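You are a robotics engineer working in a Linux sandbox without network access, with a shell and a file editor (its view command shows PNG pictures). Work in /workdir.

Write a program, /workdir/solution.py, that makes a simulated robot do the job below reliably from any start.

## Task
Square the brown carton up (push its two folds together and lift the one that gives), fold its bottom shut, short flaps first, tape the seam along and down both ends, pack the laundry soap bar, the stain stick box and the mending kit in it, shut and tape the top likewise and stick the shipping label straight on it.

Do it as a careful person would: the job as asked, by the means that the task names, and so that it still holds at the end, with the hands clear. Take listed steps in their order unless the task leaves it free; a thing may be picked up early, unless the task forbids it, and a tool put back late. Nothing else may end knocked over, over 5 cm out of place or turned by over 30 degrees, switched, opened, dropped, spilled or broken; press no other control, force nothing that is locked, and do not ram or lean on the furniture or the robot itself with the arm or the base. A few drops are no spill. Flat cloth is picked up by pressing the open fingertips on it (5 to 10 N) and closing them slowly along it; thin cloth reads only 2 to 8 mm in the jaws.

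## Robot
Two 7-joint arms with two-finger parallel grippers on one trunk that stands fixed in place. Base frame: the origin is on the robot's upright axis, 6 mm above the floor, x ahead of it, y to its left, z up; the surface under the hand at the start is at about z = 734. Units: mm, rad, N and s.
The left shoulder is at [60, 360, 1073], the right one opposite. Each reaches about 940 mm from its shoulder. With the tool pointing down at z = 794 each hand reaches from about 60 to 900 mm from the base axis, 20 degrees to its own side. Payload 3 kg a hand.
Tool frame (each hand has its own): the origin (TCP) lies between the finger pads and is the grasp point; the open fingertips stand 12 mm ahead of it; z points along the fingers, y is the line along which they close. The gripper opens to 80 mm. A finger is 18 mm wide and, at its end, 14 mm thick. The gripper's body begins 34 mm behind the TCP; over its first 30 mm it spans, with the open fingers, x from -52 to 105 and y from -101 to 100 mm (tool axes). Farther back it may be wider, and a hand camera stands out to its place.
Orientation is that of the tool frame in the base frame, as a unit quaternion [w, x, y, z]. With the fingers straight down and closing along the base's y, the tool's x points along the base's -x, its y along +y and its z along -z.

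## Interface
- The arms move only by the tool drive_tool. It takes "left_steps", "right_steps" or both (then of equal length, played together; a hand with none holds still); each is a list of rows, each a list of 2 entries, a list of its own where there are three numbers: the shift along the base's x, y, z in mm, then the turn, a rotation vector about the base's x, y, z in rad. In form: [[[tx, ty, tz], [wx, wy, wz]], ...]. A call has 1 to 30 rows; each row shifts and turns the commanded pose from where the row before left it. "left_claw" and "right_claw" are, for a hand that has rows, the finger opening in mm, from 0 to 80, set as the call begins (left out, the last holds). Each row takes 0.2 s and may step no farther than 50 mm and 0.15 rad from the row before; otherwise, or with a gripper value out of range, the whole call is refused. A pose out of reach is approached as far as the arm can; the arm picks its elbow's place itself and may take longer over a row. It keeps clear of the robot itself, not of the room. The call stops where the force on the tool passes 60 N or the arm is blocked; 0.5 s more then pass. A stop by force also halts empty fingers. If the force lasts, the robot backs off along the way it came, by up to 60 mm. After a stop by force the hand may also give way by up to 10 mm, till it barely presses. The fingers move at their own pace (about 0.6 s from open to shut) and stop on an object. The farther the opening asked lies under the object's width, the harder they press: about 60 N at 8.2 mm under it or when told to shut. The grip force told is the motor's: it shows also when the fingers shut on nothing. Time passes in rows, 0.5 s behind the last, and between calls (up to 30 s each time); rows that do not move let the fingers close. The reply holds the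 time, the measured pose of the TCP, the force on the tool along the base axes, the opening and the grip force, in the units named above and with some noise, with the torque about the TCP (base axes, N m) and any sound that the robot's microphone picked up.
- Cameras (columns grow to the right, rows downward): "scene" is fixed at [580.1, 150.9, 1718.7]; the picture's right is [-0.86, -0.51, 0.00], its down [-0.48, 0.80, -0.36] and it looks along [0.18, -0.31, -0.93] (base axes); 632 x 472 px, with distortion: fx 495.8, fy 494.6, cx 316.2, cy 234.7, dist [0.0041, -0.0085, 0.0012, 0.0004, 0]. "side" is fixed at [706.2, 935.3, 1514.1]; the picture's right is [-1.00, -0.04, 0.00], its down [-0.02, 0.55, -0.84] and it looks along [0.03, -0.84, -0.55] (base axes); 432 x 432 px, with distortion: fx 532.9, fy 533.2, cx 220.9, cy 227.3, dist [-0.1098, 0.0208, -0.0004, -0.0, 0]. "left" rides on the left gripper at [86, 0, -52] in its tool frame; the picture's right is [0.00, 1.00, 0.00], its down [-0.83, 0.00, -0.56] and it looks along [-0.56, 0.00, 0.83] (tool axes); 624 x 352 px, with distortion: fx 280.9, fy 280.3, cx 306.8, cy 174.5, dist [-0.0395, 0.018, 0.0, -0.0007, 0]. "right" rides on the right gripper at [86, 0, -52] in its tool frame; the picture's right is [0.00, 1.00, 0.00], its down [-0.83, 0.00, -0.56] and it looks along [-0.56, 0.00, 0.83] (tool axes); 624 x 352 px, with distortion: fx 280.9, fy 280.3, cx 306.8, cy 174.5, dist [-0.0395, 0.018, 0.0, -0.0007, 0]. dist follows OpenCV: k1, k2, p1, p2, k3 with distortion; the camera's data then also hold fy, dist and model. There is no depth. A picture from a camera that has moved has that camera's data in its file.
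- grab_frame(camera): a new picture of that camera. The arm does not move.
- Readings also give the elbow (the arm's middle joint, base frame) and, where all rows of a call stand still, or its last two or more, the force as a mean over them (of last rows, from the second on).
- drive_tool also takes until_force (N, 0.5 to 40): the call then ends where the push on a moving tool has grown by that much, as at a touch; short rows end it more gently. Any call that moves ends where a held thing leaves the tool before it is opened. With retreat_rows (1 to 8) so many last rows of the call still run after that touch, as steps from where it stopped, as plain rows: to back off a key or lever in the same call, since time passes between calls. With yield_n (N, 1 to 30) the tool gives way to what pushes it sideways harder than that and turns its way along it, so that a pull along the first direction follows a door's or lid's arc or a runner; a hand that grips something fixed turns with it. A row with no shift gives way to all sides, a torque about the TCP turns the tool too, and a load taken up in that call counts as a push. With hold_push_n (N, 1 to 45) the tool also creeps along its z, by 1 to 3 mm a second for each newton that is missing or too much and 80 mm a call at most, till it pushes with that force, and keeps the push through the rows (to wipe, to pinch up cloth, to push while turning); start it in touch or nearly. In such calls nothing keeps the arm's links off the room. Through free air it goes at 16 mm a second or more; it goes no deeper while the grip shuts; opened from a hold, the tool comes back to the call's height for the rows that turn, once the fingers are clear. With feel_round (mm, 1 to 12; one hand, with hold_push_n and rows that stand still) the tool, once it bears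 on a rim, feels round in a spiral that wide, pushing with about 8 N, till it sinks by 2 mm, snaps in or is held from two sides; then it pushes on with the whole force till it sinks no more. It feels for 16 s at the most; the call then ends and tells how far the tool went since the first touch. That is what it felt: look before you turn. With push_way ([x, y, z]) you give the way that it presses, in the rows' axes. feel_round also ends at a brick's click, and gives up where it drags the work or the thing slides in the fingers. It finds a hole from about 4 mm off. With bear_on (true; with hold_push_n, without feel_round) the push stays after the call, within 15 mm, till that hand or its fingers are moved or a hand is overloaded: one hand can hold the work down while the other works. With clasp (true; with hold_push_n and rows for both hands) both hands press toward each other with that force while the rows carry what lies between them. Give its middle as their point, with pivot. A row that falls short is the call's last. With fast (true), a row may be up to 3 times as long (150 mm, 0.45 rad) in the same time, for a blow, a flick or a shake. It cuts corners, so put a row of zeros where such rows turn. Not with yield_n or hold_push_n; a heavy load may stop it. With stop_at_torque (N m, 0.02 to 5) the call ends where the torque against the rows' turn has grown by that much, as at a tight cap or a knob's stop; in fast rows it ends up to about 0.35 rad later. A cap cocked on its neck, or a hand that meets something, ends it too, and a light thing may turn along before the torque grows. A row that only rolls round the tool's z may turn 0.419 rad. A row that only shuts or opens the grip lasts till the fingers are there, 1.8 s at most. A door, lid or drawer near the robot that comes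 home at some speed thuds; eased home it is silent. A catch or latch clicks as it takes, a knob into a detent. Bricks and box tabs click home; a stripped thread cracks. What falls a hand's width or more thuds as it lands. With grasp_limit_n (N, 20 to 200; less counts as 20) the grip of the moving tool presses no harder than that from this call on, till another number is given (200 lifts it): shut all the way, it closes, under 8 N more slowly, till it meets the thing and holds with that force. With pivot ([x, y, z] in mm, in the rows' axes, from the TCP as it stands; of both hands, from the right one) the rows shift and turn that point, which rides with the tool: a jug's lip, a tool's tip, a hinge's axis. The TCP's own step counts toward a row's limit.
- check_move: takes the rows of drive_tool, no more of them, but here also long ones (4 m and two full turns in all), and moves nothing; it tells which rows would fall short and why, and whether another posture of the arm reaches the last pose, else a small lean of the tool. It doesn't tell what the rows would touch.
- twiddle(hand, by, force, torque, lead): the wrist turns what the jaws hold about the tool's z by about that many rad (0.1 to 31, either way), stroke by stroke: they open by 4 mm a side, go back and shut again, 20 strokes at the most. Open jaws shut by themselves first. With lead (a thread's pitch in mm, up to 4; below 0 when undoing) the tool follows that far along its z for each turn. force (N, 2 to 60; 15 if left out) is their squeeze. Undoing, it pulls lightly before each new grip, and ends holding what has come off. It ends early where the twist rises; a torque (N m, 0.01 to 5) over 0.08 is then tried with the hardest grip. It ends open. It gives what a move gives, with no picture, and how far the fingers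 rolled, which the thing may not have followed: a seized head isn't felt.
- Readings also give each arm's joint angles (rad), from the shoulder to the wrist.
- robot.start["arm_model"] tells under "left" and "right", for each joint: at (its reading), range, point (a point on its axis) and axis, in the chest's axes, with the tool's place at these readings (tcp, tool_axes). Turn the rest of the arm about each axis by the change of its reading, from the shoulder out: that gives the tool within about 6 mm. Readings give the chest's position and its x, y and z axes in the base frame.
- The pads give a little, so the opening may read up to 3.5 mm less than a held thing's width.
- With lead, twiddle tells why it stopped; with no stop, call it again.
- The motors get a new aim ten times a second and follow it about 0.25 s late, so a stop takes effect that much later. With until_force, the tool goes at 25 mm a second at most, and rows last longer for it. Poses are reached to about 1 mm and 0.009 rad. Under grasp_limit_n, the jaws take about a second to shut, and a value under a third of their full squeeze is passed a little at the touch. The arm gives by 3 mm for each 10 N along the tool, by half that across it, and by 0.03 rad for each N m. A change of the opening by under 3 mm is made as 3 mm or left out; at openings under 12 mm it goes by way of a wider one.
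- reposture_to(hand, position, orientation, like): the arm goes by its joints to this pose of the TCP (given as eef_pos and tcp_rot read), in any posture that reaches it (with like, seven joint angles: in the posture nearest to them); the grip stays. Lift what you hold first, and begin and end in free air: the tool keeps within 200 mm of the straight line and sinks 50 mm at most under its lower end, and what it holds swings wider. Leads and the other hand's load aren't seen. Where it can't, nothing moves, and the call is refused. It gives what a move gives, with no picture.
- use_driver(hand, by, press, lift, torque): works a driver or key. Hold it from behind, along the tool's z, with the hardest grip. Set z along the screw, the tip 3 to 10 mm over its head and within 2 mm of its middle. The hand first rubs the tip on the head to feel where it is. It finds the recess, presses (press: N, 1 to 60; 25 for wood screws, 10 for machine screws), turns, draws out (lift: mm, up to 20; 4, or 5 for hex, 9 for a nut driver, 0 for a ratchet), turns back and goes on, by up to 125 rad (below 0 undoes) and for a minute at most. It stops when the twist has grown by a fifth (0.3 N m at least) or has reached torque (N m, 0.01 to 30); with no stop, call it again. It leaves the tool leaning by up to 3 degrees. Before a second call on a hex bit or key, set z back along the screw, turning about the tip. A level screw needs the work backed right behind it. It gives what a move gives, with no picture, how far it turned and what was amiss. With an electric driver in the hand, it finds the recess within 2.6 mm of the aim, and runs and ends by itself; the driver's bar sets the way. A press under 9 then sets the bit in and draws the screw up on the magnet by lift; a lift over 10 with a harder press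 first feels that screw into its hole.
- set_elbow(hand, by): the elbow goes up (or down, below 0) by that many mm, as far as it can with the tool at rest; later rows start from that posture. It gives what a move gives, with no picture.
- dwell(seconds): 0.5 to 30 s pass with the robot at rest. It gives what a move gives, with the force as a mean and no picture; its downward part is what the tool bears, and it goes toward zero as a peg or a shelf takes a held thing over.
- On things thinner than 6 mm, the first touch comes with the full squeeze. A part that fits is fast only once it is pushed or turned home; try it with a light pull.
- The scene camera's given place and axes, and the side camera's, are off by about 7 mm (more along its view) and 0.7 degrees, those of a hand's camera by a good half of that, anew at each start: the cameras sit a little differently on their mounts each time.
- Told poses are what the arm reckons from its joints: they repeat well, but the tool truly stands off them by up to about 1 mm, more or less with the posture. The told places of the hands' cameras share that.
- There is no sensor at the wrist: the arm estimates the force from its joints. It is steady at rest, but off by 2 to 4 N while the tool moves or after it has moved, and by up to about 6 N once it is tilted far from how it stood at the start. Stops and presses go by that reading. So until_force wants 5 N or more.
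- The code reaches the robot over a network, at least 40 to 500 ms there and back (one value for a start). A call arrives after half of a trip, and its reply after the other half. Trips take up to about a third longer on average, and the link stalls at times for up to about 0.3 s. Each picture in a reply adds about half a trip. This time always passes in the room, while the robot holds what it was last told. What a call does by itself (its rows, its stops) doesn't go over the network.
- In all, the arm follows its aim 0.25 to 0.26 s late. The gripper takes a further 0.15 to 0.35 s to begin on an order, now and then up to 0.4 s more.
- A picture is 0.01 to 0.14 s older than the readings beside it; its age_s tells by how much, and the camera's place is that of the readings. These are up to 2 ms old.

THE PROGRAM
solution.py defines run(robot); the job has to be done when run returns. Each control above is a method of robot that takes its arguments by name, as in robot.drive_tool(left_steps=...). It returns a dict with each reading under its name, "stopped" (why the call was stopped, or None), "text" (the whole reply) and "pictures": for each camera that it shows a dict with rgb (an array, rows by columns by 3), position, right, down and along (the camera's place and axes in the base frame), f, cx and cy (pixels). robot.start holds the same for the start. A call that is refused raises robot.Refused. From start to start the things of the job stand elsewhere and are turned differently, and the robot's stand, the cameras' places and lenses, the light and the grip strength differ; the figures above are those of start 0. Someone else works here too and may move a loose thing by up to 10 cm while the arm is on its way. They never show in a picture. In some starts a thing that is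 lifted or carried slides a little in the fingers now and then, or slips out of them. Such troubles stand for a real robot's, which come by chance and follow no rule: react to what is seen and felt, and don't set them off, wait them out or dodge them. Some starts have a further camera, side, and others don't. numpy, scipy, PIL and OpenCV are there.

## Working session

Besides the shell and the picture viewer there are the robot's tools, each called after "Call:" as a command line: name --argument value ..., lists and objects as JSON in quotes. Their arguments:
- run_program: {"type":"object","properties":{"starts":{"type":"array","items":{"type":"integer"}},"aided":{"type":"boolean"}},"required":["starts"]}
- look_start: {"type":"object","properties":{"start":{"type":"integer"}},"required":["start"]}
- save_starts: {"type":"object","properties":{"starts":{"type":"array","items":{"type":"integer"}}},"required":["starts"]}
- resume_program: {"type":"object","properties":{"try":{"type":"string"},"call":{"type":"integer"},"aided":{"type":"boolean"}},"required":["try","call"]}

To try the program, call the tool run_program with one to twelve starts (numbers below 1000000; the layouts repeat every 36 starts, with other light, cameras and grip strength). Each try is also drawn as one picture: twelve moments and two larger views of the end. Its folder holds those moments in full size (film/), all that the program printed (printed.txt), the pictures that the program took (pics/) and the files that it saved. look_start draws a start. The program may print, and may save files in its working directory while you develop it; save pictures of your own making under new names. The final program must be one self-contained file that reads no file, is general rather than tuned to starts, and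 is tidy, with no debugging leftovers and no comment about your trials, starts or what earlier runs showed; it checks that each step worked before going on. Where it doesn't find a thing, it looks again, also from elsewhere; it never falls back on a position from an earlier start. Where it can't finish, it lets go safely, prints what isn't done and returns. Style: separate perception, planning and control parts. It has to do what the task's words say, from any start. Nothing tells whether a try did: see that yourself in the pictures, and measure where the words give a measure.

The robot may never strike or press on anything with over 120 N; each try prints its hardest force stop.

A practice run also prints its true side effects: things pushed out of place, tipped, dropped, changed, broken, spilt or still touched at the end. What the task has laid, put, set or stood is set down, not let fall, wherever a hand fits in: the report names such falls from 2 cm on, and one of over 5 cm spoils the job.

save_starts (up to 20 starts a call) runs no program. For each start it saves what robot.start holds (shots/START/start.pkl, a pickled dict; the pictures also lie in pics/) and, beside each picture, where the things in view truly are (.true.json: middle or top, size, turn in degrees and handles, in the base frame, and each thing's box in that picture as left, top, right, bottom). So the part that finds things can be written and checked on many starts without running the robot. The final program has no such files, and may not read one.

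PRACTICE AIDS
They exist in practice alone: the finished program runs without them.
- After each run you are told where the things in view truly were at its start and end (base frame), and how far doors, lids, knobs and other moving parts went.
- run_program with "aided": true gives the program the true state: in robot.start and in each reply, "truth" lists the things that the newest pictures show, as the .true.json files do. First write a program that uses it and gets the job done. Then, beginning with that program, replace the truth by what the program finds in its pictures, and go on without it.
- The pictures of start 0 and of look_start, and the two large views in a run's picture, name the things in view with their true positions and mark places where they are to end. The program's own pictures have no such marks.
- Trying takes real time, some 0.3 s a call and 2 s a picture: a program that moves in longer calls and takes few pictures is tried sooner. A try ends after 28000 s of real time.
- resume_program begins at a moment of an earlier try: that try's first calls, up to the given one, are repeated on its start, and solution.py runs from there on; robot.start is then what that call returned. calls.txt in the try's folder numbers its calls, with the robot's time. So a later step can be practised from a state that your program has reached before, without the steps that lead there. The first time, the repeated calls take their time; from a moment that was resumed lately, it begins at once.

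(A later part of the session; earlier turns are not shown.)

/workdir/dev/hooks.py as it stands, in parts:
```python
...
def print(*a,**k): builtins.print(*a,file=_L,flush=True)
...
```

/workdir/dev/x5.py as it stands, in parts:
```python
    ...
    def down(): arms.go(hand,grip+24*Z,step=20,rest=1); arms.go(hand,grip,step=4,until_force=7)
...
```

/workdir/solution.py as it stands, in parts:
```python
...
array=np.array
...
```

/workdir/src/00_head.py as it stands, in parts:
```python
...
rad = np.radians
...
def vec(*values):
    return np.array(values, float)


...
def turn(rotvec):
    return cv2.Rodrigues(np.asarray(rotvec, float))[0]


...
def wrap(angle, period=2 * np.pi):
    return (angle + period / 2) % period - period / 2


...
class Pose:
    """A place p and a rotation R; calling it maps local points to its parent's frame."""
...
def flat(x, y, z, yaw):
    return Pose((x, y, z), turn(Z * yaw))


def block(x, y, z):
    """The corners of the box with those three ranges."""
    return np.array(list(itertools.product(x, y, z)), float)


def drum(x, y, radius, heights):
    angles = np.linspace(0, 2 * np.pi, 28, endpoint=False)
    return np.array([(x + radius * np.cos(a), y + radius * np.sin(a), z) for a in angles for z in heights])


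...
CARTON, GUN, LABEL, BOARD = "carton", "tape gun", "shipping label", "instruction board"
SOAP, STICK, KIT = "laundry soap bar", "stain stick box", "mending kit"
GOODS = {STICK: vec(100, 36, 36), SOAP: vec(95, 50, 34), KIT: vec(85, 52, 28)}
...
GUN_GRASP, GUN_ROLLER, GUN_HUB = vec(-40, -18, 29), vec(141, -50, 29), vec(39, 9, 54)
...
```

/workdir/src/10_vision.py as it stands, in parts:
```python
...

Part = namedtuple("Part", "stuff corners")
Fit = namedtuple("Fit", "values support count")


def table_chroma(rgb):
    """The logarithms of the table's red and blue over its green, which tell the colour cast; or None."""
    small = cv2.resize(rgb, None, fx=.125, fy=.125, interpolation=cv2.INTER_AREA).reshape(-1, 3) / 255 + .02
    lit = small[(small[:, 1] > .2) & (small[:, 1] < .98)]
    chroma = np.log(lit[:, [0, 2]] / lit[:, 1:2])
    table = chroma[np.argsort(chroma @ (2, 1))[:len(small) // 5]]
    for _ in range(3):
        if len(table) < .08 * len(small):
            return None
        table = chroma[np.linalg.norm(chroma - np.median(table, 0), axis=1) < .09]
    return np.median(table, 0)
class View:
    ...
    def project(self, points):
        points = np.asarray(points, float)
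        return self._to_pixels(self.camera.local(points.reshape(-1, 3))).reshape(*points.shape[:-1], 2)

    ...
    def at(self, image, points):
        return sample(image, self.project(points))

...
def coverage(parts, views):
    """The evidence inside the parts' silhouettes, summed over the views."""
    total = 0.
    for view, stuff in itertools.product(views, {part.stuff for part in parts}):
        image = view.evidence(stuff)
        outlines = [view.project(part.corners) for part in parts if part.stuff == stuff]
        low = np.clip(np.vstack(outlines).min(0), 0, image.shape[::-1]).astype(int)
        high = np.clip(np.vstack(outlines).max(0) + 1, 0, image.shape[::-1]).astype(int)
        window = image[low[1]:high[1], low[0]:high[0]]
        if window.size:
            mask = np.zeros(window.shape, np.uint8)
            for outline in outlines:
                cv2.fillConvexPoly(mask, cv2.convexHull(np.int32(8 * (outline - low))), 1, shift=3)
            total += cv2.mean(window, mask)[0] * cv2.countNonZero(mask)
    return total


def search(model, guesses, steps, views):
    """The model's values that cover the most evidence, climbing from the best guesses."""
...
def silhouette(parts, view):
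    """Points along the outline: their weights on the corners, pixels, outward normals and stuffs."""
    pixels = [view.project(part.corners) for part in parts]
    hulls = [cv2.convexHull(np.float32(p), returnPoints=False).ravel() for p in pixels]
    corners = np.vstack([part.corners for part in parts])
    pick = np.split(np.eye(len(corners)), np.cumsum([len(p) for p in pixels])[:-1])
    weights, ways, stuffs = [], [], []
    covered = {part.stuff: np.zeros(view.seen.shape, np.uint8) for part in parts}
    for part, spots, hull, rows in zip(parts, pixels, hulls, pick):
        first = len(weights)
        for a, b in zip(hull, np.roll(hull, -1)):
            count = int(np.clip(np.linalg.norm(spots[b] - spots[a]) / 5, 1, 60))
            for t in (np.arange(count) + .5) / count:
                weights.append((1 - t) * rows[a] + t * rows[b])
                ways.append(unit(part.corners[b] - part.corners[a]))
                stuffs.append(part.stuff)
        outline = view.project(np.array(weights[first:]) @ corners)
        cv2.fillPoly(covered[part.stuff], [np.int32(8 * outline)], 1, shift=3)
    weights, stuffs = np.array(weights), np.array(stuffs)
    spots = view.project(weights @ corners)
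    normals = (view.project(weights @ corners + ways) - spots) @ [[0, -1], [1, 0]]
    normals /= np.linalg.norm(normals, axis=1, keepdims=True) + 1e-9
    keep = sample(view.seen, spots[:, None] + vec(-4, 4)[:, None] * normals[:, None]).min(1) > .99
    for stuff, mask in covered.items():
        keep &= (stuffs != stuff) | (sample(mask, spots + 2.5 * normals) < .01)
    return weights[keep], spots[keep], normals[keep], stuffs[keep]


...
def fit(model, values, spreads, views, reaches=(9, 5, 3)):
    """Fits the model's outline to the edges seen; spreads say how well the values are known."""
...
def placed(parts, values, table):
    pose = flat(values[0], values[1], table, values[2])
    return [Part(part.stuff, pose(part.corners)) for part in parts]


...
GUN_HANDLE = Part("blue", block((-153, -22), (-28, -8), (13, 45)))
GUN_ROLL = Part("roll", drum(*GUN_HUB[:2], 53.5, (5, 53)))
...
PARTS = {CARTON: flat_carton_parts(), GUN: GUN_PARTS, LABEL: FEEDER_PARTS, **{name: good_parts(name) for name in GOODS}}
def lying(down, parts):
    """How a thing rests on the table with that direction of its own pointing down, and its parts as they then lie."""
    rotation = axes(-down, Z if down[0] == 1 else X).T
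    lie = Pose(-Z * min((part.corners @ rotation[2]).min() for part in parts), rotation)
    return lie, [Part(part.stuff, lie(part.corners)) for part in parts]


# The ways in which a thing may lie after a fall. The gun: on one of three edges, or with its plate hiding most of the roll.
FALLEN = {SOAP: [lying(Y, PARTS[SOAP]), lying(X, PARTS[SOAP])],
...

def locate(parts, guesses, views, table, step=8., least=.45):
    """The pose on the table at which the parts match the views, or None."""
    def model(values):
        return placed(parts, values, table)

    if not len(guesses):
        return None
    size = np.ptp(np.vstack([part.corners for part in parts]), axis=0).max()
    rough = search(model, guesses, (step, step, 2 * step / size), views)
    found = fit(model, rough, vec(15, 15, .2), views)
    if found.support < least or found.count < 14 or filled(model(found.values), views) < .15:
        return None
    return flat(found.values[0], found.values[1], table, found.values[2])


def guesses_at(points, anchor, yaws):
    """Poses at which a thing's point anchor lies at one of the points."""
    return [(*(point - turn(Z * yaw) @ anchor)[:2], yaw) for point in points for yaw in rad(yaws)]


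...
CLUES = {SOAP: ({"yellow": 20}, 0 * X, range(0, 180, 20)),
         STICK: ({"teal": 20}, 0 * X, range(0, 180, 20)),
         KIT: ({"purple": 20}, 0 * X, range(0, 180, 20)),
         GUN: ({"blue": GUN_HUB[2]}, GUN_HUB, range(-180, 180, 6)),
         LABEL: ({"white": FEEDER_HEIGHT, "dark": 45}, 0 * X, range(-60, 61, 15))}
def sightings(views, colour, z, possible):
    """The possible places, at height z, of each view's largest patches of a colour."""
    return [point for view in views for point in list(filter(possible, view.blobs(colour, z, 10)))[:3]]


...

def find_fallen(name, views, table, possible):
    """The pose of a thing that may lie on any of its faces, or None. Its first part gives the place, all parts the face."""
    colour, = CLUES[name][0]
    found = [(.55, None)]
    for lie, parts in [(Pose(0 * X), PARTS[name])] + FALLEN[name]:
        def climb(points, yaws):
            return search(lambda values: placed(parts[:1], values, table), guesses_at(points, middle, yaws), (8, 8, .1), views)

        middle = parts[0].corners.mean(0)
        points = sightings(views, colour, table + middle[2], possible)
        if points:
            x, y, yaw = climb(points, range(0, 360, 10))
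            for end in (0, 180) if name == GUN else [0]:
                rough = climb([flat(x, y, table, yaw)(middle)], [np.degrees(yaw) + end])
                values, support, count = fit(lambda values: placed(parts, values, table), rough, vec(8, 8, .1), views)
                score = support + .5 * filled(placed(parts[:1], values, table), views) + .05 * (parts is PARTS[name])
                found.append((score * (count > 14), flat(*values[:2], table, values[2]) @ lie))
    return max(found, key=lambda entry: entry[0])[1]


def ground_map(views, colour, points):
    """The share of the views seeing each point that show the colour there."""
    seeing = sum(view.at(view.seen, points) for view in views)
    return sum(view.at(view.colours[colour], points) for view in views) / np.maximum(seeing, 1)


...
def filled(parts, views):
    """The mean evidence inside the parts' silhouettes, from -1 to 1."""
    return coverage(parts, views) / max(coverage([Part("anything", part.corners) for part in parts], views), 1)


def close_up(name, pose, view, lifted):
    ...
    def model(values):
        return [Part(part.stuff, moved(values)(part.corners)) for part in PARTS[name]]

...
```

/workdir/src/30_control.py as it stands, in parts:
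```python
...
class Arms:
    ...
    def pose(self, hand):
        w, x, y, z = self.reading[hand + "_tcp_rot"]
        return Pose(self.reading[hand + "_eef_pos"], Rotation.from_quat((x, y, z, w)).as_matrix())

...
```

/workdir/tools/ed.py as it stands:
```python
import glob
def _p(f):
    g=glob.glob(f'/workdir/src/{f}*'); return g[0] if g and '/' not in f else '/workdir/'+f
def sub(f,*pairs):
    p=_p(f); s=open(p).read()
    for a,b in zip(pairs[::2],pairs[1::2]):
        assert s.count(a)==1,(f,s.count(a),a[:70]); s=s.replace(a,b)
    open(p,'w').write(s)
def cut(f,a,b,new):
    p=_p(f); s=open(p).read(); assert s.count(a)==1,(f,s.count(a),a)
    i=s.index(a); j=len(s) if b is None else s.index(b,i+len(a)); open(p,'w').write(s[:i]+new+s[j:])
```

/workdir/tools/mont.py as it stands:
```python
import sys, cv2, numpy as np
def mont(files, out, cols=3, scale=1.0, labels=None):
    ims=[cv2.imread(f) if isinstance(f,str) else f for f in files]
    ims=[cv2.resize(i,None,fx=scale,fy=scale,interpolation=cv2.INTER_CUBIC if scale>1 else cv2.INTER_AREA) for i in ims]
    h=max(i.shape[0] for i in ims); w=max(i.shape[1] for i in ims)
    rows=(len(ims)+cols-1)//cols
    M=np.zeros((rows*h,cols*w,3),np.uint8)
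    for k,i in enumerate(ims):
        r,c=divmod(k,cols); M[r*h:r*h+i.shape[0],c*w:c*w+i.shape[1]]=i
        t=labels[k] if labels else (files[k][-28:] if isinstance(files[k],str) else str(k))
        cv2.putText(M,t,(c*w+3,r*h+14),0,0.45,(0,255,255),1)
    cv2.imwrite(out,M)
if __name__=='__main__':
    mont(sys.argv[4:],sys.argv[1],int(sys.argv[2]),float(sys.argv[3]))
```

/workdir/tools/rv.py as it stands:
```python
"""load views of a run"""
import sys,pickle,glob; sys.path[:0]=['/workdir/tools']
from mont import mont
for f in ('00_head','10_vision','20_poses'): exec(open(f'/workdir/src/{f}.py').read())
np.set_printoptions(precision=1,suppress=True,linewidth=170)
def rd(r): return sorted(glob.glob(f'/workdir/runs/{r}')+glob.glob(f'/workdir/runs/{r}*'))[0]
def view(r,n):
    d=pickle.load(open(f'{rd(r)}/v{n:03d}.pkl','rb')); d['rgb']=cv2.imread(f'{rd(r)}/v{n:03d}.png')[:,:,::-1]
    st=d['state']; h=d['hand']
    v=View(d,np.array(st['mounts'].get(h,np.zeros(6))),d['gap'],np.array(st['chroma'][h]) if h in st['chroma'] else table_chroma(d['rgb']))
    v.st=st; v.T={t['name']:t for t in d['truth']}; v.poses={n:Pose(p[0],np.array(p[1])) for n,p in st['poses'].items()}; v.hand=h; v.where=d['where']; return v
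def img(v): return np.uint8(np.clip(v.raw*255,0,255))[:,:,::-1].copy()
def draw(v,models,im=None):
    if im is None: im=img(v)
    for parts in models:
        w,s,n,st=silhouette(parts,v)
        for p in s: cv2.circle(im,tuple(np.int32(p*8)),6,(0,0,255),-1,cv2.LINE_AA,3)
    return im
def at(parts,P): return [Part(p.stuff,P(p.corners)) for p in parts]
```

View /tmp/m.png

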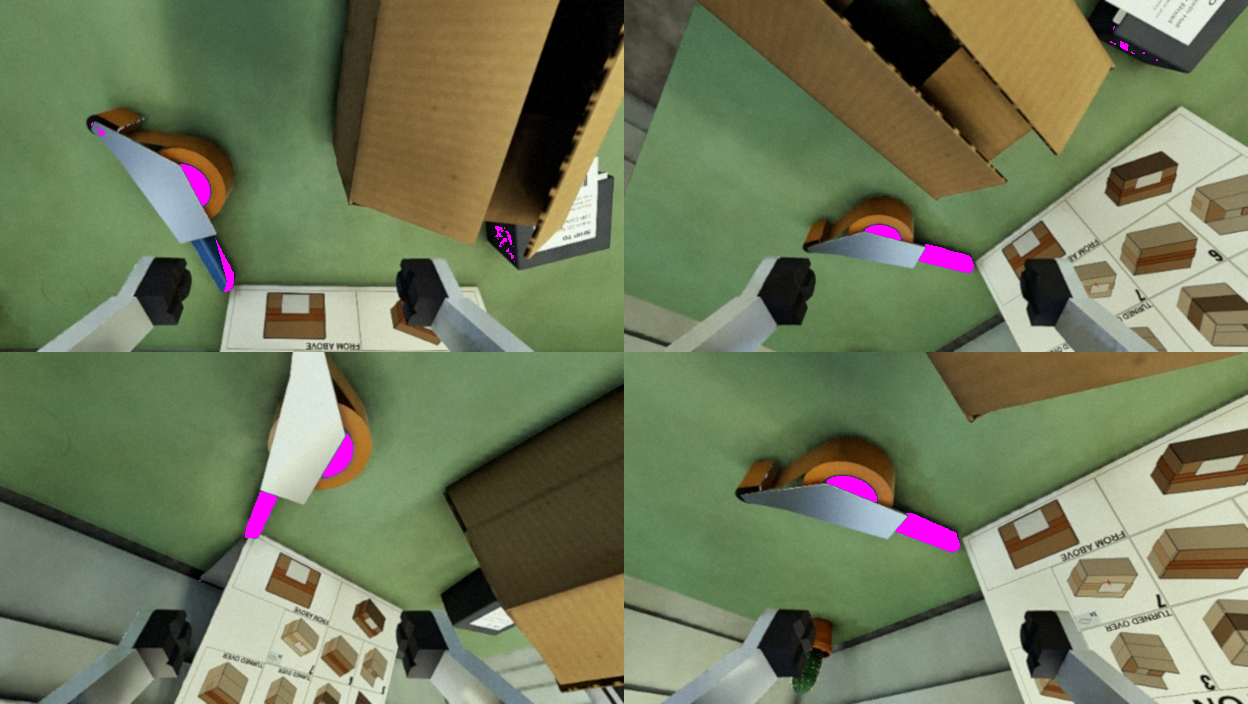

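```bash
cd /workdir && ls tools; cat > tools/fg.py <<'EOF'
"""fallen gun regression: all find_fallen(tape gun) calls in the logs"""
from rv import *
import re,os,time
def groups():
    out=[]
    for f in sorted(glob.glob('/workdir/runs/0[6-9]*/log.txt')+glob.glob('/workdir/runs/1*/log.txt')):
        r=f.split('/')[-2]; pics=[]; last=[]; prev=None
        for l in open(f):
            m=re.match(r'\[(\d+)\] snap<look PIC right',l)
            if m: pics.append(int(m[1]))
            elif re.match(r'\[\d+\] (?!_cross|travel|_repos|snap)',l): pics=[]; prev=None
            if 'find_fallen tape gun' in l and pics:
                g=(last+pics[-2:]) if prev=='one' else pics[-1:]
                prev='one' if len(g)==1 and 'None' not in l else None
                last=g; pics=[]; out.append((r,g))
    return out
def truth(vs):
    for v in vs:
        for n,t in v.T.items():
            if 'tape gun' in n: return t
if __name__=='__main__':
    seen={}; bad=0; tot=0
    for r,g in groups():
        if len(sys.argv)>1 and not any(r.startswith(a) for a in sys.argv[1:]): continue
        try: vs=[view(r,n) for n in g]
        except Exception as e: continue
        t=truth(vs)
        if not t: continue
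        key=(r.split('_')[1],tuple(np.round(np.array(t['centre'])/8)),len(g))
        seen[key]=seen.get(key,0)+1
        if seen[key]>(2 if len(g)==1 else 1): continue
        t0=time.time(); p=find_fallen(GUN,vs,vs[0].st['table'],lambda p:300<p[0]<1100); t0=time.time()-t0
        s=f"{r} {g} T {t['centre']} {t['yaw']:.0f} t{t.get('tilt',0):.0f}"
        if p is None: e='NONE'
        else:
            d=p(0,0,29)-t['centre']; tl=np.degrees(np.arccos(p.R[2,2])); dy=np.degrees(wrap(p.yaw-rad(t['yaw']),2*np.pi))
            e=f'd{d} y{dy:.0f} t{tl:.0f}'+(' BAD' if np.linalg.norm(d)>(40 if len(g)==1 else 9) or (len(g)>1 and (abs(dy)>6 or abs(tl-t.get('tilt',0))>25)) else '')
        tot+=1; bad+='BAD' in e or 'NONE' in e
        if os.environ.get('ALL') or 'BAD' in e or 'NONE' in e: print(s,e,f'{t0:.0f}s')
    print(bad,'of',tot)
EOF
ALL=1 ./py tools/fg.py
```

```text
ch.py
crop.py
cs.py
data.py
ed.py
ends.py
gm.py
gr.py
hs.py
inside.py
lay.py
mklay.py
mont.py
ortho.py
pp.py
pv.py
rl.sh
rv.py
slips.py
st.py
sv.py
tg.py
tg2.py
top.py
067_start11 [131] T [719.0, -236.0, 772.0] -6 t176 d[-0.9 -1.  -2.1] y-1 t177 1s
068_start11 [134] T [794.0, -224.0, 772.0] 10 t176 d[ 0.9  0.9 -2.1] y-1 t177 1s
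068_start11 [140] T [794.0, -224.0, 772.0] 10 t176 NONE 0s
068_start11 [156] T [647.0, -366.0, 772.0] 10 t176 d[-179.9    4.4   -2.1] y-180 t177 BAD 0s
068_start11 [163] T [647.0, -366.0, 772.0] 10 t176 d[ 0.6 -2.7 -2.1] y-1 t177 1s
068_start11 [177] T [684.0, -496.0, 773.0] -41 t0 d[-2.3  2.   0.8] y0 t0 0s
068_start11 [184] T [684.0, -496.0, 773.0] -41 t0 d[-1.9  3.3  0.8] y0 t0 0s
068_start11 [221] T [784.0, -272.0, 794.0] -90 t90 d[ 0.1  0.3 -1.5] y-1 t90 1s
068_start11 [227] T [784.0, -272.0, 794.0] -90 t90 NONE 1s
068_start11 [234] T [684.0, -265.0, 773.0] -126 t0 d[0.9 1.8 0.8] y0 t0 1s
068_start11 [240] T [684.0, -265.0, 773.0] -126 t0 d[1.4 2.2 0.8] y0 t0 0s
068_start11 [252] T [655.0, -301.0, 773.0] -148 t0 d[126.8 122.2   0.8] y-180 t0 BAD 1s
068_start11 [259] T [655.0, -301.0, 773.0] -148 t0 NONE 0s
069_start0 [167] T [767.0, -561.0, 763.0] 12 t0 d[-0.6  0.   0.5] y0 t0 0s
069_start0 [173] T [767.0, -561.0, 763.0] 12 t0 d[-1.9 -1.2  0.5] y0 t0 1s
069_start15 [277] T [971.0, -421.0, 770.0] -83 t176 NONE 0s
069_start15 [286] T [971.0, -421.0, 770.0] -83 t176 d[-1.3 -0.2 -2.2] y0 t177 1s
072_start1 [26] T [643.0, -380.0, 778.0] 9 t0 d[-1.7  1.   0.7] y-0 t0 0s
072_start1 [32] T [643.0, -380.0, 778.0] 9 t0 d[-1.9  0.4  0.7] y0 t0 1s
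072_start14 [145] T [734.0, -609.0, 771.0] 3 t0 d[-1.7 -0.7  0.4] y0 t0 1s
072_start14 [151] T [734.0, -609.0, 771.0] 3 t0 d[-3.5  1.8  0.4] y0 t0 1s
072_start14 [705] T [735.0, -512.0, 771.0] -51 t0 d[-0.3  0.7  0.4] y-0 t0 1s
072_start14 [711] T [735.0, -512.0, 771.0] -51 t0 d[-2.6  3.   0.4] y0 t0 1s
072_start18 [218] T [948.0, -456.0, 768.0] 153 t176 d[ 4.2 -0.9 -1.6] y-0 t177 0s
072_start18 [221] T [948.0, -456.0, 768.0] 153 t176 NONE 0s
072_start21 [238] T [669.0, -658.0, 772.0] -10 t0 d[-2.2  0.3  0.9] y0 t0 0s
072_start21 [244] T [669.0, -658.0, 772.0] -10 t0 d[-2.7  1.6  0.9] y0 t0 1s
072_start3 [174] T [750.0, -279.0, 818.0] 157 t90 d[ 2.4 -5.3  3. ] y0 t90 0s
072_start3 [183] T [750.0, -279.0, 818.0] 157 t90 d[ 1.8 -3.1  3. ] y4 t90 1s
074_start18 [200] T [710.0, -600.0, 770.0] 13 t0 d[-2.   0.5  0.3] y-0 t0 0s
074_start18 [206] T [710.0, -600.0, 770.0] 13 t0 d[-3.1  1.1  0.3] y-0 t0 1s
075_start18 [175] T [684.0, -416.0, 770.0] -37 t0 d[-0.7  1.7  0.3] y-0 t0 1s
075_start18 [181] T [684.0, -416.0, 770.0] -37 t0 d[-1.5  2.6  0.3] y-0 t0 0s
075_start18 [226] T [612.0, -270.0, 828.0] -68 t90 d[119.4 151.3 -61.6] y143 t177 BAD 0s
075_start18 [235] T [612.0, -270.0, 828.0] -68 t90 d[168.7  -5.4 -40.3] y95 t90 BAD 0s
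076_start18 [111] T [792.0, -273.0, 770.0] -170 t0 d[-75.8 -42.2  61. ] y172 t90 BAD 1s
076_start18 [117] T [792.0, -273.0, 770.0] -170 t0 NONE 1s
076_start18 [146] T [622.0, -437.0, 770.0] -171 t0 d[1.7 0.2 0.3] y0 t0 0s
076_start18 [152] T [622.0, -437.0, 770.0] -171 t0 d[1.  0.6 0.3] y0 t0 1s
078_start18 [111] T [749.0, -379.0, 790.0] -45 t90 d[ 1.4  0.8 -1. ] y-0 t90 1s
078_start18 [117] T [749.0, -379.0, 790.0] -45 t90 d[ 0.9  0.8 -1. ] y1 t90 0s
078_start18 [124] T [684.0, -472.0, 770.0] -51 t0 d[-1.3  2.2  0.3] y0 t0 0s
078_start18 [130] T [684.0, -472.0, 770.0] -51 t0 d[-1.3  3.4  0.3] y0 t0 1s
078_start18 [208] T [834.0, -454.0, 768.0] -137 t176 d[147.5 145.4   2.3] y179 t0 BAD 1s
078_start18 [214] T [837.0, -456.0, 768.0] -137 t174 d[-1.2  2.7 -1.6] y-1 t177 1s
078_start18 [228] T [790.0, -507.0, 769.0] -112 t179 d[112.2 181.4  -2.6] y-178 t177 BAD 0s
078_start18 [241] T [792.0, -506.0, 768.0] -112 t176 d[106.3 181.1  -1.6] y-178 t177 BAD 0s
079_start18 [245] T [661.0, -439.0, 770.0] -70 t0 d[-1.1  3.9  0.3] y0 t0 1s
079_start18 [252] T [661.0, -439.0, 770.0] -70 t0 d[-1.3  3.1  0.3] y0 t0 1s
080_start18 [136] T [661.0, -676.0, 770.0] 19 t0 d[-2.8  0.   0.3] y-0 t0 0s
080_start18 [142] T [661.0, -676.0, 770.0] 19 t0 d[-2.8  0.7  0.3] y0 t0 0s
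080_start18 [281] T [691.0, -684.0, 770.0] 18 t0 d[-2.8  0.7  0.3] y0 t0 0s
080_start18 [287] T [691.0, -684.0, 770.0] 18 t0 d[-3.   1.   0.3] y0 t0 0s
084_start18 [110] T [697.0, -598.0, 770.0] 13 t0 d[-3.1  1.   0.3] y1 t0 0s
084_start18 [116] T [697.0, -598.0, 770.0] 13 t0 d[-3.1  1.4  0.3] y1 t0 0s
084_start18 [182] T [532.0, -482.0, 768.0] 113 t176 d[-0.1  1.2 -1.6] y-1 t177 0s
084_start18 [188] T [532.0, -482.0, 768.0] 113 t176 d[ 1.5 -1.  -1.6] y-1 t177 0s
084_start18 [203] T [738.0, -565.0, 770.0] 0 t0 d[-2.4  1.   0.3] y0 t0 0s
084_start18 [209] T [738.0, -565.0, 770.0] 0 t0 d[-2.3  1.9  0.3] y0 t0 0s
087_start29 [125] T [757.0, -635.0, 762.0] -3 t0 d[-2.1 -0.6  0.7] y0 t0 0s
087_start29 [131] T [757.0, -635.0, 762.0] -3 t0 d[-2.4  0.3  0.7] y0 t0 0s
087_start29 [158] T [739.0, -663.0, 762.0] 12 t0 d[-2.  -1.6  0.7] y0 t0 0s
087_start29 [164] T [739.0, -663.0, 762.0] 12 t0 d[-2.5 -0.6  0.7] y0 t0 0s
087_start29 [190] T [728.0, -662.0, 762.0] -1 t0 d[-2.2 -0.5  0.7] y-0 t0 0s
087_start29 [196] T [728.0, -662.0, 762.0] -1 t0 d[-2.4  0.7  0.7] y-0 t0 0s
087_start32 [111] T [752.0, -473.0, 770.0] -10 t0 d[-0.6 -1.3  0.5] y-0 t0 0s
087_start32 [117] T [752.0, -473.0, 770.0] -10 t0 d[-2.8 -1.   0.5] y-0 t0 0s
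093_start53 [130] T [921.0, -252.0, 797.0] -135 t90 NONE 0s
093_start53 [133] T [921.0, -252.0, 797.0] -135 t90 d[ 2.6  1.3 -0.7] y1 t90 0s
098_start53 [131] T [873.0, -464.0, 775.0] -162 t175 NONE 0s
098_start53 [140] T [876.0, -467.0, 775.0] -163 t176 d[ 6.9 24.8 21.3] y-19 t90 1s
098_start53 [143] T [878.0, -470.0, 775.0] -163 t176 d[ 2.7  1.  -1.4] y-1 t177 0s
098_start53 [156] T [882.0, -476.0, 775.0] -164 t176 d[ 8.6 25.1 21.3] y-19 t90 1s
098_start53 [159] T [884.0, -480.0, 776.0] -165 t174 NONE 0s
098_start53 [168] T [887.0, -484.0, 775.0] -165 t175 d[ 1.   1.1 -1.4] y-1 t177 0s
17 of 75
```

```bash
cd /workdir && sed -i "s/r'\\\\\[\\\\d+\\\\\] (?!_cross|travel|_repos|snap)'/r'\\\\[\\\\d+\\\\] \\\\d+s (?!_cross|travel|_repos|snap)'/" tools/fg.py && grep -n "elif" tools/fg.py && cat > /tmp/t.py <<'EOF'
from rv import *
ims=[]
for r,n in (('084_start18',182),('067_start11',131),('098_start53',143)):
    v=view(r,n); p=find_fallen(GUN,[v],v.st['table'],lambda p:True)
    g=np.stack(np.meshgrid(np.arange(-170,171,.5),np.arange(-80,81,.5),[1.]),-1)[:,:,0]
    im=np.uint8(v.at(v.raw,p(g.reshape(-1,3)).reshape(g.shape))*255)[:,:,::-1].copy()
    for x in range(-160,161,20):
        cv2.line(im,(2*(x+170),0),(2*(x+170),8),(0,0,255),1); cv2.putText(im,str(x),(2*(x+170)-10,20),0,.3,(0,255,255))
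        for y in range(-60,61,20): cv2.circle(im,(2*(x+170),2*(y+80)),1,(0,0,255),-1)
    for y in range(-60,61,20): cv2.putText(im,str(y),(0,2*(y+80)),0,.3,(0,255,255))
    ims.append(im)
cv2.imwrite('/tmp/m.png',np.vstack(ims))
EOF
./py /tmp/t.py; sed -n 262,270p src/10_vision.py; grep -n "def drum" -A5 src/*.py;  grep -n "def block" -A4 src/*.py
```

```text
11:            elif re.match(r'\[\d+\] \d+s (?!_cross|travel|_repos|snap)',l): pics=[]; prev=None
    for side, angle in zip((1, -1), short_flaps):
        shapes.append(Pose((side * 122, 0, height - 6), turn(-Y * side * angle))(block((-2, 2), (-83, 83), (0, FLAP))))
    return [Part("card", corners + skew * corners[:, 1:2] * X) for corners in shapes]


GUN_HANDLE = Part("blue", block((-153, -22), (-28, -8), (13, 45)))
GUN_ROLL = Part("roll", drum(*GUN_HUB[:2], 53.5, (5, 53)))
GUN_PARTS = [GUN_HANDLE, GUN_ROLL, Part("blue", drum(*GUN_HUB[:2], 37, [GUN_HUB[2]]))]
LABEL_PART = Part("label", block((-LABEL_LONG / 2, LABEL_LONG / 2), (-LABEL_WIDE / 2, LABEL_WIDE / 2), [0]))
src/00_head.py:92:def drum(x, y, radius, heights):
src/00_head.py-93-    angles = np.linspace(0, 2 * np.pi, 28, endpoint=False)
src/00_head.py-94-    return np.array([(x + radius * np.cos(a), y + radius * np.sin(a), z) for a in angles for z in heights])
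src/00_head.py-95-
src/00_head.py-96-
src/00_head.py-97-# ----------------------------------------------------------------------------
src/00_head.py:87:def block(x, y, z):
src/00_head.py-88-    """The corners of the box with those three ranges."""
src/00_head.py-89-    return np.array(list(itertools.product(x, y, z)), float)
src/00_head.py-90-
src/00_head.py-91-
```

View /tmp/m.png

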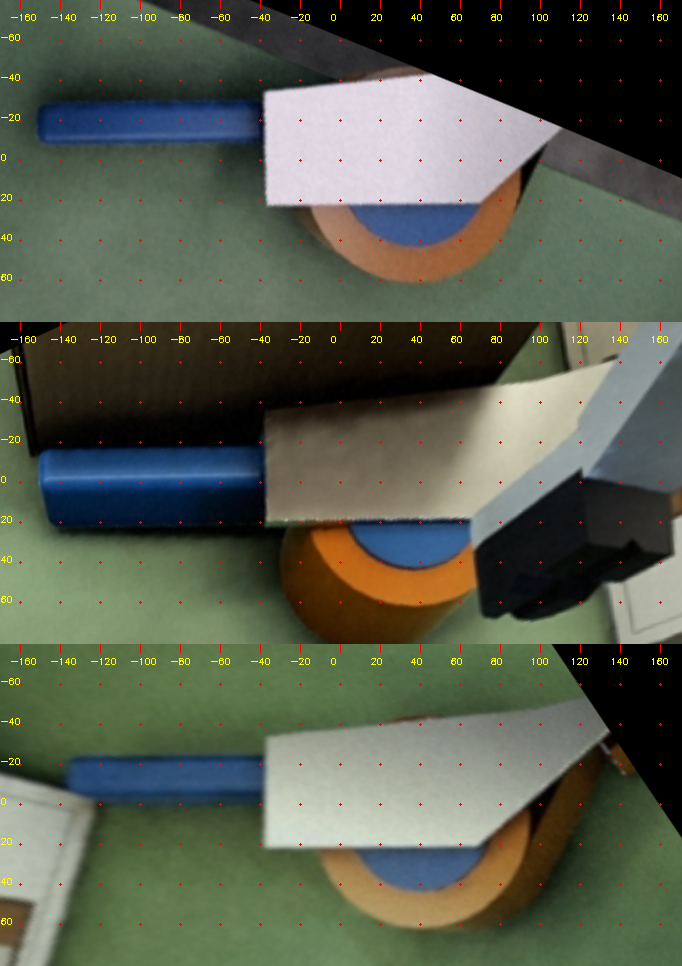

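```bash
cd /workdir && ./py tools/fg.py | tail -1; cat > /tmp/e.py <<'EOF'
from ed import *
sub('10_vision','''Part = namedtuple("Part", "stuff corners")
Fit = namedtuple("Fit", "values support count")
''','''Fit = namedtuple("Fit", "values support count")


class Part(namedtuple("Part", "stuff corners one_sided", defaults=(False,))):
    """A convex piece of a model. A one-sided one is flat, and shows from where its corners run anticlockwise."""

    def moved(self, pose):
        return self._replace(corners=pose(self.corners))

    def faces(self, view):
        a, b, c = self.corners[:3]
        return not self.one_sided or np.cross(b - a, c - b) @ (view.told.p - a) > 0
''',
'''        outlines = [view.project(part.corners) for part in parts if part.stuff == stuff]
''','''        outlines = [view.project(part.corners) for part in parts if part.stuff == stuff and part.faces(view)]
''',
'''    pixels = [view.project(part.corners) for part in parts]
    hulls''','''    parts = [part for part in parts if part.faces(view)]
    pixels = [view.project(part.corners) for part in parts]
    hulls''',
'''    pose = flat(values[0], values[1], table, values[2])
    return [Part(part.stuff, pose(part.corners)) for part in parts]
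''','''    pose = flat(values[0], values[1], table, values[2])
    return [part.moved(pose) for part in parts]
''',
'''    return lie, [Part(part.stuff, lie(part.corners)) for part in parts]''','''    return lie, [part.moved(lie) for part in parts]''',
'''[Part(part.stuff, moved(values)(part.corners)) for part in PARTS[name]]''','''[part.moved(moved(values)) for part in PARTS[name]]''',
'''[Part("anything", part.corners) for part in parts]''','''[part._replace(stuff="anything") for part in parts]''')
sub('10_vision','''    parts = [part for part in parts if part.faces(view)]
    pixels = [view.project''','''    pixels = [view.project''','''    for part, spots, hull, rows in zip(parts, pixels, hulls, pick):
        first''','''    for part, spots, hull, rows in zip(parts, pixels, hulls, pick):
        if not part.faces(view):
            continue
        first''')
sub('10_vision','''GUN_PARTS = [GUN_HANDLE, GUN_ROLL, Part("blue", drum(*GUN_HUB[:2], 37, [GUN_HUB[2]]))]
''','''GUN_CORE = Part("blue", drum(*GUN_HUB[:2], 37, [GUN_HUB[2]]), True)
GUN_PARTS = [GUN_HANDLE, GUN_ROLL, GUN_CORE]
# What shows of the gun beside the plate on its underside.
GUN_UNDERSIDE = [Part("blue", block((-153, -42), (-28, -8), (13, 45))), Part("roll", GUN_ROLL.corners[GUN_ROLL.corners[:, 1] > 19]),
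                 Part("blue", GUN_CORE.corners[GUN_CORE.corners[:, 1] > 19][::-1] - 50 * Z, True)]
''')
cut('10_vision','# The ways in which a thing may lie after a fall.','def locate(','''# The ways in which a thing may lie after a fall; the gun on one of three edges, or upside down.
FALLEN = {SOAP: [lying(Y, PARTS[SOAP]), lying(X, PARTS[SOAP])],
          KIT: [lying(Y, PARTS[KIT]), lying(X, PARTS[KIT])],
          STICK: [lying(X, PARTS[STICK])],
          GUN: [lying(turn(Z * rad(edge)) @ X, GUN_PARTS + GUN_UNDERSIDE[2:]) for edge in (111, -97, 38)]
          + [lying(vec(-.06, 0, 1), GUN_UNDERSIDE)]}


''')
cut('10_vision','def find_fallen(','def ground_map(','''def find_fallen(name, views, table, possible):
    """The pose of a thing that may lie on any of its faces, or None. Its own colour gives the place, all parts the face."""
    colour, = CLUES[name][0]
    found = []
    for lie, parts in [(Pose(0 * X), PARTS[name])] + FALLEN[name]:
        def climb(points, yaws):
            return search(lambda values: placed(coloured, values, table), guesses_at(points, middle, yaws), (8, 8, .1), views)

        coloured, middle = [part for part in parts if part.stuff == parts[0].stuff], parts[0].corners.mean(0)
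        if points := sightings(views, colour, table + middle[2], possible):
            x, y, yaw = climb(points, range(0, 360, 10))
            for end in (0, 180) if name == GUN else [0]:
                rough = climb([flat(x, y, table, yaw)(middle)], [np.degrees(yaw) + end])
                values, support, count = fit(lambda values: placed(parts, values, table), rough, vec(8, 8, .1), views)
                score = support + .5 * filled(placed(coloured, values, table), views) + .05 * (parts is PARTS[name])
                if score > .55 and count > 14:
                    found.append((score, coverage(placed(parts, values, table), views), flat(*values[:2], table, values[2]) @ lie))
    most = max([1] + [covered for _, covered, _ in found])
    return max(found, key=lambda entry: entry[0] + .4 * entry[1] / most, default=[None])[-1]


''')
EOF
./py /tmp/e.py; grep -n "Part(part" src/*.py; ./py tools/fg.py
```

```text
16 of 80
068_start11 [156] T [647.0, -366.0, 772.0] 10 t176 d[-199.7    1.    -2.1] y-180 t177 BAD 1s
069_start15 [277] T [971.0, -421.0, 770.0] -83 t176 NONE 1s
072_start18 [221] T [948.0, -456.0, 768.0] 153 t176 NONE 0s
075_start18 [235] T [612.0, -270.0, 828.0] -68 t90 d[162.7  11.6 -57.7] y89 t0 BAD 1s
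076_start18 [120] T [792.0, -273.0, 770.0] -170 t0 NONE 1s
078_start18 [111] T [749.0, -379.0, 790.0] -45 t90 d[ 30.4  39.1 -19.7] y17 t0 BAD 1s
078_start18 [228] T [790.0, -507.0, 769.0] -112 t179 d[113.1 180.9  -2.6] y-179 t177 BAD 1s
078_start18 [241] T [792.0, -506.0, 768.0] -112 t176 d[106.3 181.   -1.6] y-178 t177 BAD 1s
093_start53 [130] T [921.0, -252.0, 797.0] -135 t90 NONE 1s
098_start53 [131] T [873.0, -464.0, 775.0] -162 t175 NONE 1s
10 of 80
```

```bash
cd /workdir && ALL=1 ./py tools/fg.py | grep ", .*\] T" | cut -c1-130; ./py tools/mont.py /tmp/m.png 3 .62 runs/068_start11/v156.png runs/069_start15/v277.png runs/072_start18/v221.png runs/075_start18/v235.png runs/076_start18/v120.png runs/078_start18/v111.png runs/078_start18/v228.png runs/078_start18/v241.png runs/093_start53/v130.png
```

```text
067_start11 [131, 134, 137] T [719.0, -236.0, 772.0] -6 t176 d[-0.6  0.6 -2.1] y0 t177 2s
068_start11 [134, 137, 140] T [794.0, -224.0, 772.0] 10 t176 d[-0.5  1.2 -2.1] y-0 t177 2s
068_start11 [156, 159, 163] T [647.0, -366.0, 772.0] 10 t176 d[-0.3 -0.7 -2.1] y-0 t177 2s
068_start11 [177, 180, 184] T [684.0, -496.0, 773.0] -41 t0 d[-1.7  2.3  0.8] y0 t0 2s
068_start11 [221, 224, 227] T [784.0, -272.0, 794.0] -90 t90 d[-0.2  0.9 -1.5] y-1 t90 2s
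068_start11 [234, 237, 240] T [684.0, -265.0, 773.0] -126 t0 d[1.1 1.9 0.8] y0 t0 2s
068_start11 [252, 255, 259] T [655.0, -301.0, 773.0] -148 t0 d[1.5 0.3 0.8] y0 t0 2s
069_start0 [167, 170, 173] T [767.0, -561.0, 763.0] 12 t0 d[-1.4 -0.3  0.5] y0 t0 2s
069_start15 [280, 283, 286] T [971.0, -421.0, 770.0] -83 t176 d[ 0.3 -0.4 -2.2] y1 t177 2s
072_start1 [26, 29, 32] T [643.0, -380.0, 778.0] 9 t0 d[-2.1  0.6  0.7] y-0 t0 2s
072_start14 [145, 148, 151] T [734.0, -609.0, 771.0] 3 t0 d[-1.5 -0.5  0.4] y0 t0 2s
072_start14 [705, 708, 711] T [735.0, -512.0, 771.0] -51 t0 d[-0.6  0.9  0.4] y0 t0 2s
072_start21 [238, 241, 244] T [669.0, -658.0, 772.0] -10 t0 d[-1.8  0.6  0.9] y1 t0 3s
072_start3 [174, 177, 180] T [750.0, -279.0, 818.0] 157 t90 d[ 2.2 -4.9  3. ] y0 t90 2s
074_start18 [200, 203, 206] T [710.0, -600.0, 770.0] 13 t0 d[-2.3  0.4  0.3] y-0 t0 2s
075_start18 [175, 178, 181] T [684.0, -416.0, 770.0] -37 t0 d[-1.2  2.   0.3] y-0 t0 2s
075_start18 [226, 229, 232] T [612.0, -270.0, 828.0] -68 t90 d[-2.   4.2  3. ] y2 t90 2s
076_start18 [111, 114, 117] T [792.0, -273.0, 770.0] -170 t0 d[ 2.6 -0.3  0.3] y0 t0 2s
076_start18 [146, 149, 152] T [622.0, -437.0, 770.0] -171 t0 d[1.4 0.2 0.3] y0 t0 2s
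078_start18 [111, 114, 117] T [749.0, -379.0, 790.0] -45 t90 d[ 0.1  0.7 -1. ] y0 t90 2s
078_start18 [124, 127, 130] T [684.0, -472.0, 770.0] -51 t0 d[-1.2  2.7  0.3] y-0 t0 2s
078_start18 [208, 211, 214] T [834.0, -454.0, 768.0] -137 t176 d[ 1.8  1.4 -1.6] y-0 t177 2s
078_start18 [228, 231, 234] T [790.0, -507.0, 769.0] -112 t179 d[ 0.7  1.5 -2.6] y-1 t177 2s
079_start18 [245, 248, 252] T [661.0, -439.0, 770.0] -70 t0 d[-1.1  3.   0.3] y0 t0 2s
080_start18 [136, 139, 142] T [661.0, -676.0, 770.0] 19 t0 d[-2.6  0.3  0.3] y0 t0 2s
080_start18 [281, 284, 287] T [691.0, -684.0, 770.0] 18 t0 d[-2.8  0.6  0.3] y0 t0 2s
084_start18 [110, 113, 116] T [697.0, -598.0, 770.0] 13 t0 d[-3.1  1.   0.3] y1 t0 2s
084_start18 [182, 185, 188] T [532.0, -482.0, 768.0] 113 t176 d[-0.2  0.1 -1.6] y-0 t177 2s
084_start18 [203, 206, 209] T [738.0, -565.0, 770.0] 0 t0 d[-2.1  1.2  0.3] y0 t0 2s
087_start29 [125, 128, 131] T [757.0, -635.0, 762.0] -3 t0 d[-2.1 -0.4  0.7] y1 t0 2s
087_start29 [158, 161, 164] T [739.0, -663.0, 762.0] 12 t0 d[-2.  -1.2  0.7] y1 t0 2s
087_start29 [190, 193, 196] T [728.0, -662.0, 762.0] -1 t0 d[-2.2 -0.   0.7] y-0 t0 2s
087_start32 [111, 114, 117] T [752.0, -473.0, 770.0] -10 t0 d[-1.3 -0.7  0.5] y-0 t0 2s
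098_start53 [134, 137, 140] T [875.0, -467.0, 775.0] -163 t176 d[ 1.9  1.3 -1.4] y0 t177 2s
098_start53 [150, 153, 156] T [881.0, -476.0, 775.0] -164 t175 d[ 2.3  1.8 -1.4] y-0 t177 2s
098_start53 [162, 165, 168] T [886.0, -481.0, 775.0] -165 t176 d[ 1.6  0.  -1.4] y-0 t177 2s
```

View /tmp/m.png

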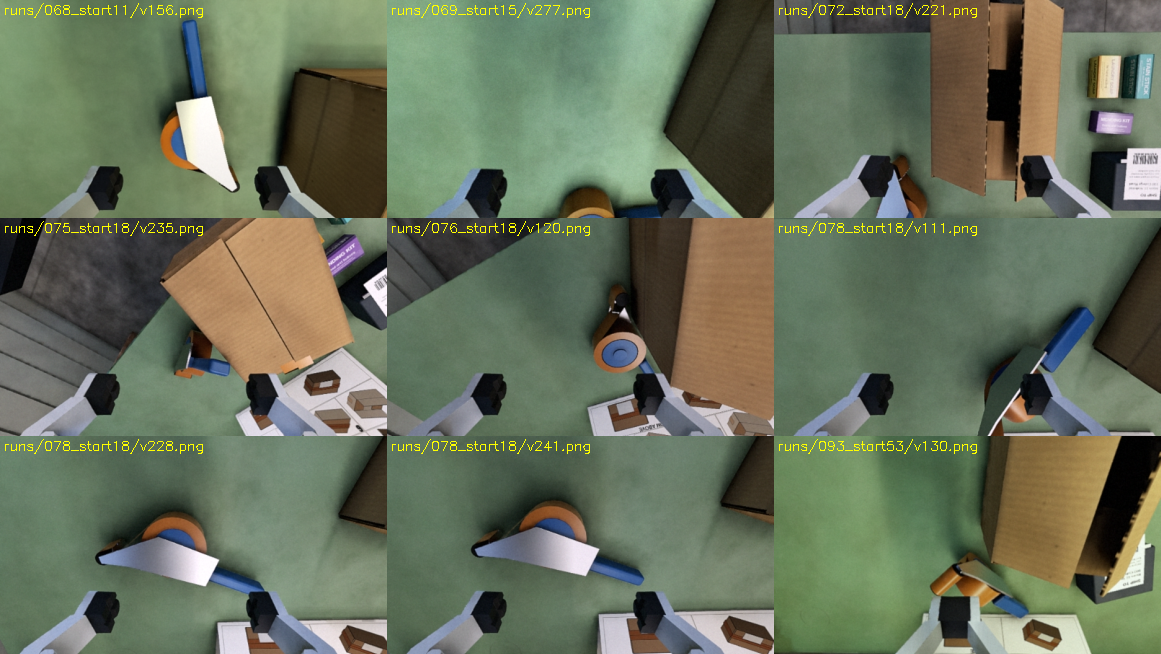

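```bash
cd /workdir && sed -i 's/entry\[0\] + .4 \* entry\[1\] \/ most/entry[0] + entry[1] \/ most/' src/10_vision.py && ./py tools/fg.py; cat > tools/fgo.py <<'EOF'
"""fallen goods regression"""
from rv import *
import re,os,time
bad=tot=0; seen=set()
for f in sorted(glob.glob('/workdir/runs/0[6-9]*/log.txt')+glob.glob('/workdir/runs/1*/log.txt')):
    r=f.split('/')[-2]; pics=[]
    if len(sys.argv)>1 and not any(r.startswith(a) for a in sys.argv[1:]): continue
    for l in open(f):
        m=re.match(r'\[(\d+)\] snap<look PIC left',l)
        if m: pics.append(int(m[1]))
        elif re.match(r'\[\d+\] \d+s (?!_cross|travel|_repos|snap)',l): pics=[]
        m=re.match(r' +find_fallen (.*) ->',l)
        if m and m[1]!=GUN and len(pics)>=3:
            name=m[1]; g=pics[-3:]; pics=[]
            try: vs=[view(r,n) for n in g]
            except Exception: continue
            t=next((t for v in vs for n,t in v.T.items() if name.split()[-2] in n),None)
            if not t or (r[3:],tuple(t['centre'])) in seen: continue
            seen.add((r[3:],tuple(t['centre'])))
            p=find_fallen(name,vs,vs[0].st['table'],lambda p:300<p[0]<1100); tot+=1
            if p is None: e='NONE'
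            else:
                d=p(0,0,GOODS[name][2]/2)-t['centre']; tl=np.degrees(np.arccos(p.R[2,2]))
                e=f'd{d} t{tl:.0f}'+(' BAD' if np.linalg.norm(d)>7 else '')
            if 'BAD' in e or 'NONE' in e: bad+=1; print(r,g,name,t['centre'],t.get('tilt'),e)
print(bad,'of',tot)
EOF
./py tools/fgo.py
```

```text
069_start15 [277] T [971.0, -421.0, 770.0] -83 t176 NONE 1s
072_start18 [221] T [948.0, -456.0, 768.0] 153 t176 NONE 1s
076_start18 [120] T [792.0, -273.0, 770.0] -170 t0 NONE 1s
078_start18 [111] T [749.0, -379.0, 790.0] -45 t90 d[-141.8  135.1  -23.6] y-161 t177 BAD 1s
093_start53 [130] T [921.0, -252.0, 797.0] -135 t90 NONE 1s
098_start53 [131] T [873.0, -464.0, 775.0] -162 t175 NONE 1s
6 of 80
072_start1 [358, 361, 364] stain stick box [636.0, -124.0, 773.0] 7 NONE
072_start19 [386, 389, 392] stain stick box [662.0, -184.0, 773.0] 3 NONE
2 of 77
```

```bash
cd /workdir
./build from=093_start53:5 last=5
```

```text
resume 093_start53 call 112
```

Call:
resume_program --try "093_start53" --call 112 --aided true

```text
start 53: the program ran to its end; ended at 478 s after 50 calls; force stops 0; side effects: none; picture: runs/099_start53/film.png
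truly, at the start (base frame, mm): brown carton middle [715.0, -206.0, 750.0], turned -91.0 degrees; laundry soap bar middle [643.0, -35.0, 765.0], turned -176.0 degrees; brown carton inside top [671.0, -205.0, 837.0], turned -91.0 degrees; stain stick box middle [560.0, 68.0, 766.0], turned -13.0 degrees; mending kit middle [737.0, 10.0, 762.0], turned -88.0 degrees; shipping label middle [851.0, 14.0, 823.0], turned -72.0 degrees; brown carton back bottom flap middle [618.0, -374.0, 760.0], turned to 0.0 degrees (shut 90.0, open 0.0); brown carton front bottom flap middle [622.0, -204.0, 750.0], turned to 0.0 degrees (shut 90.0, open 0.0); brown carton left bottom flap middle [626.0, -169.0, 757.0], turned to 0.0 degrees (shut 90.0, open 0.0); brown carton right bottom flap middle [621.0, -409.0, 753.0], turned to -0.0 degrees (shut 90.0, open 0.0); brown carton back wall middle [711.0, -376.0, 760.0], turned to 178.0 degrees (shut 90.0, open 0.0); brown carton left wall middle [716.0, -171.0, 757.0], turned to 2.0 degrees (shut 90.0, open 0.0); brown carton right wall middle [711.0, -411.0, 753.0], turned to 2.0 degrees (shut 90.0, open 0.0); label feeder middle [876.0, 22.0, 786.0], turned -72.0 degrees; brown carton back top flap middle [805.0, -378.0, 760.0], turned to 0.0 degrees (shut 90.0, open 0.0); brown carton front top flap middle [809.0, -208.0, 750.0], turned to 0.0 degrees (shut 90.0, open 0.0)
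truly, at the end (base frame, mm): brown carton middle [674.0, -263.0, 885.0], turned -4.0 degrees; laundry soap bar middle [643.0, -35.0, 765.0], turned -176.0 degrees; brown carton inside top [681.0, -176.0, 929.0], turned -4.0 degrees; stain stick box middle [560.0, 68.0, 766.0], turned -13.0 degrees; mending kit middle [737.0, 10.0, 762.0], turned -88.0 degrees; shipping label middle [851.0, 14.0, 823.0], turned -72.0 degrees; brown carton right bottom flap middle [763.0, -181.0, 930.0], turned to 92.1 degrees (shut 90.0, open 0.0); brown carton right wall middle [806.0, -186.0, 885.0], turned to 87.8 degrees (shut 90.0, open 0.0); brown carton back bottom flap middle [691.0, -133.0, 935.0], turned to 90.3 degrees (shut 90.0, open 0.0); brown carton front bottom flap middle [678.0, -220.0, 935.0], turned to 90.2 degrees (shut 90.0, open 0.0); brown carton back wall middle [694.0, -90.0, 885.0], turned to 92.2 degrees (shut 90.0, open 0.0); brown carton left bottom flap middle [606.0, -172.0, 931.0], turned to 91.0 degrees (shut 90.0, open 0.0); brown carton right top flap middle [806.0, -186.0, 795.0], turned to 0.0 degrees (shut 90.0, open 0.0); brown carton back top flap middle [694.0, -91.0, 791.0], turned to 1.7 degrees (shut 90.0, open 0.0); brown carton front top flap middle [674.0, -262.0, 791.0], turned to 1.5 degrees (shut 90.0, open 0.0); brown carton left wall middle [563.0, -167.0, 885.0], turned to 87.8 degrees (shut 90.0, open 0.0)
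truly, parts that move: brown carton back bottom flap turns from 90 (shut) to 0 (open) degrees: 0 at the start, 0 to 90.3 on the way, 90.3 at the end; brown carton front bottom flap turns from 90 (shut) to 0 (open) degrees: 0 at the start, 0 to 90.3 on the way, 90.2 at the end; brown carton left bottom flap turns from 90 (shut) to 0 (open) degrees: 0 at the start, 0 to 91.1 on the way, 91 at the end; brown carton right bottom flap turns from 90 (shut) to 0 (open) degrees: -0 at the start, -0 to 92.1 on the way, 92.1 at the end; brown carton back wall turns from 90 (shut) to 0 (open) degrees: 178 at the start, 92.2 to 178 on the way, 92.2 at the end; brown carton left wall turns from 90 (shut) to 0 (open) degrees: 2 at the start, 2 to 87.8 on the way, 87.8 at the end; brown carton right wall turns from 90 (shut) to 0 (open) degrees: 2 at the start, 2 to 87.8 on the way, 87.8 at the end; brown carton back top flap turns from 90 (shut) to 0 (open) degrees: 0 at the start, 0 to 2.3 on the way, 1.7 at the end
ALL DONE sim 478s real 183s
```

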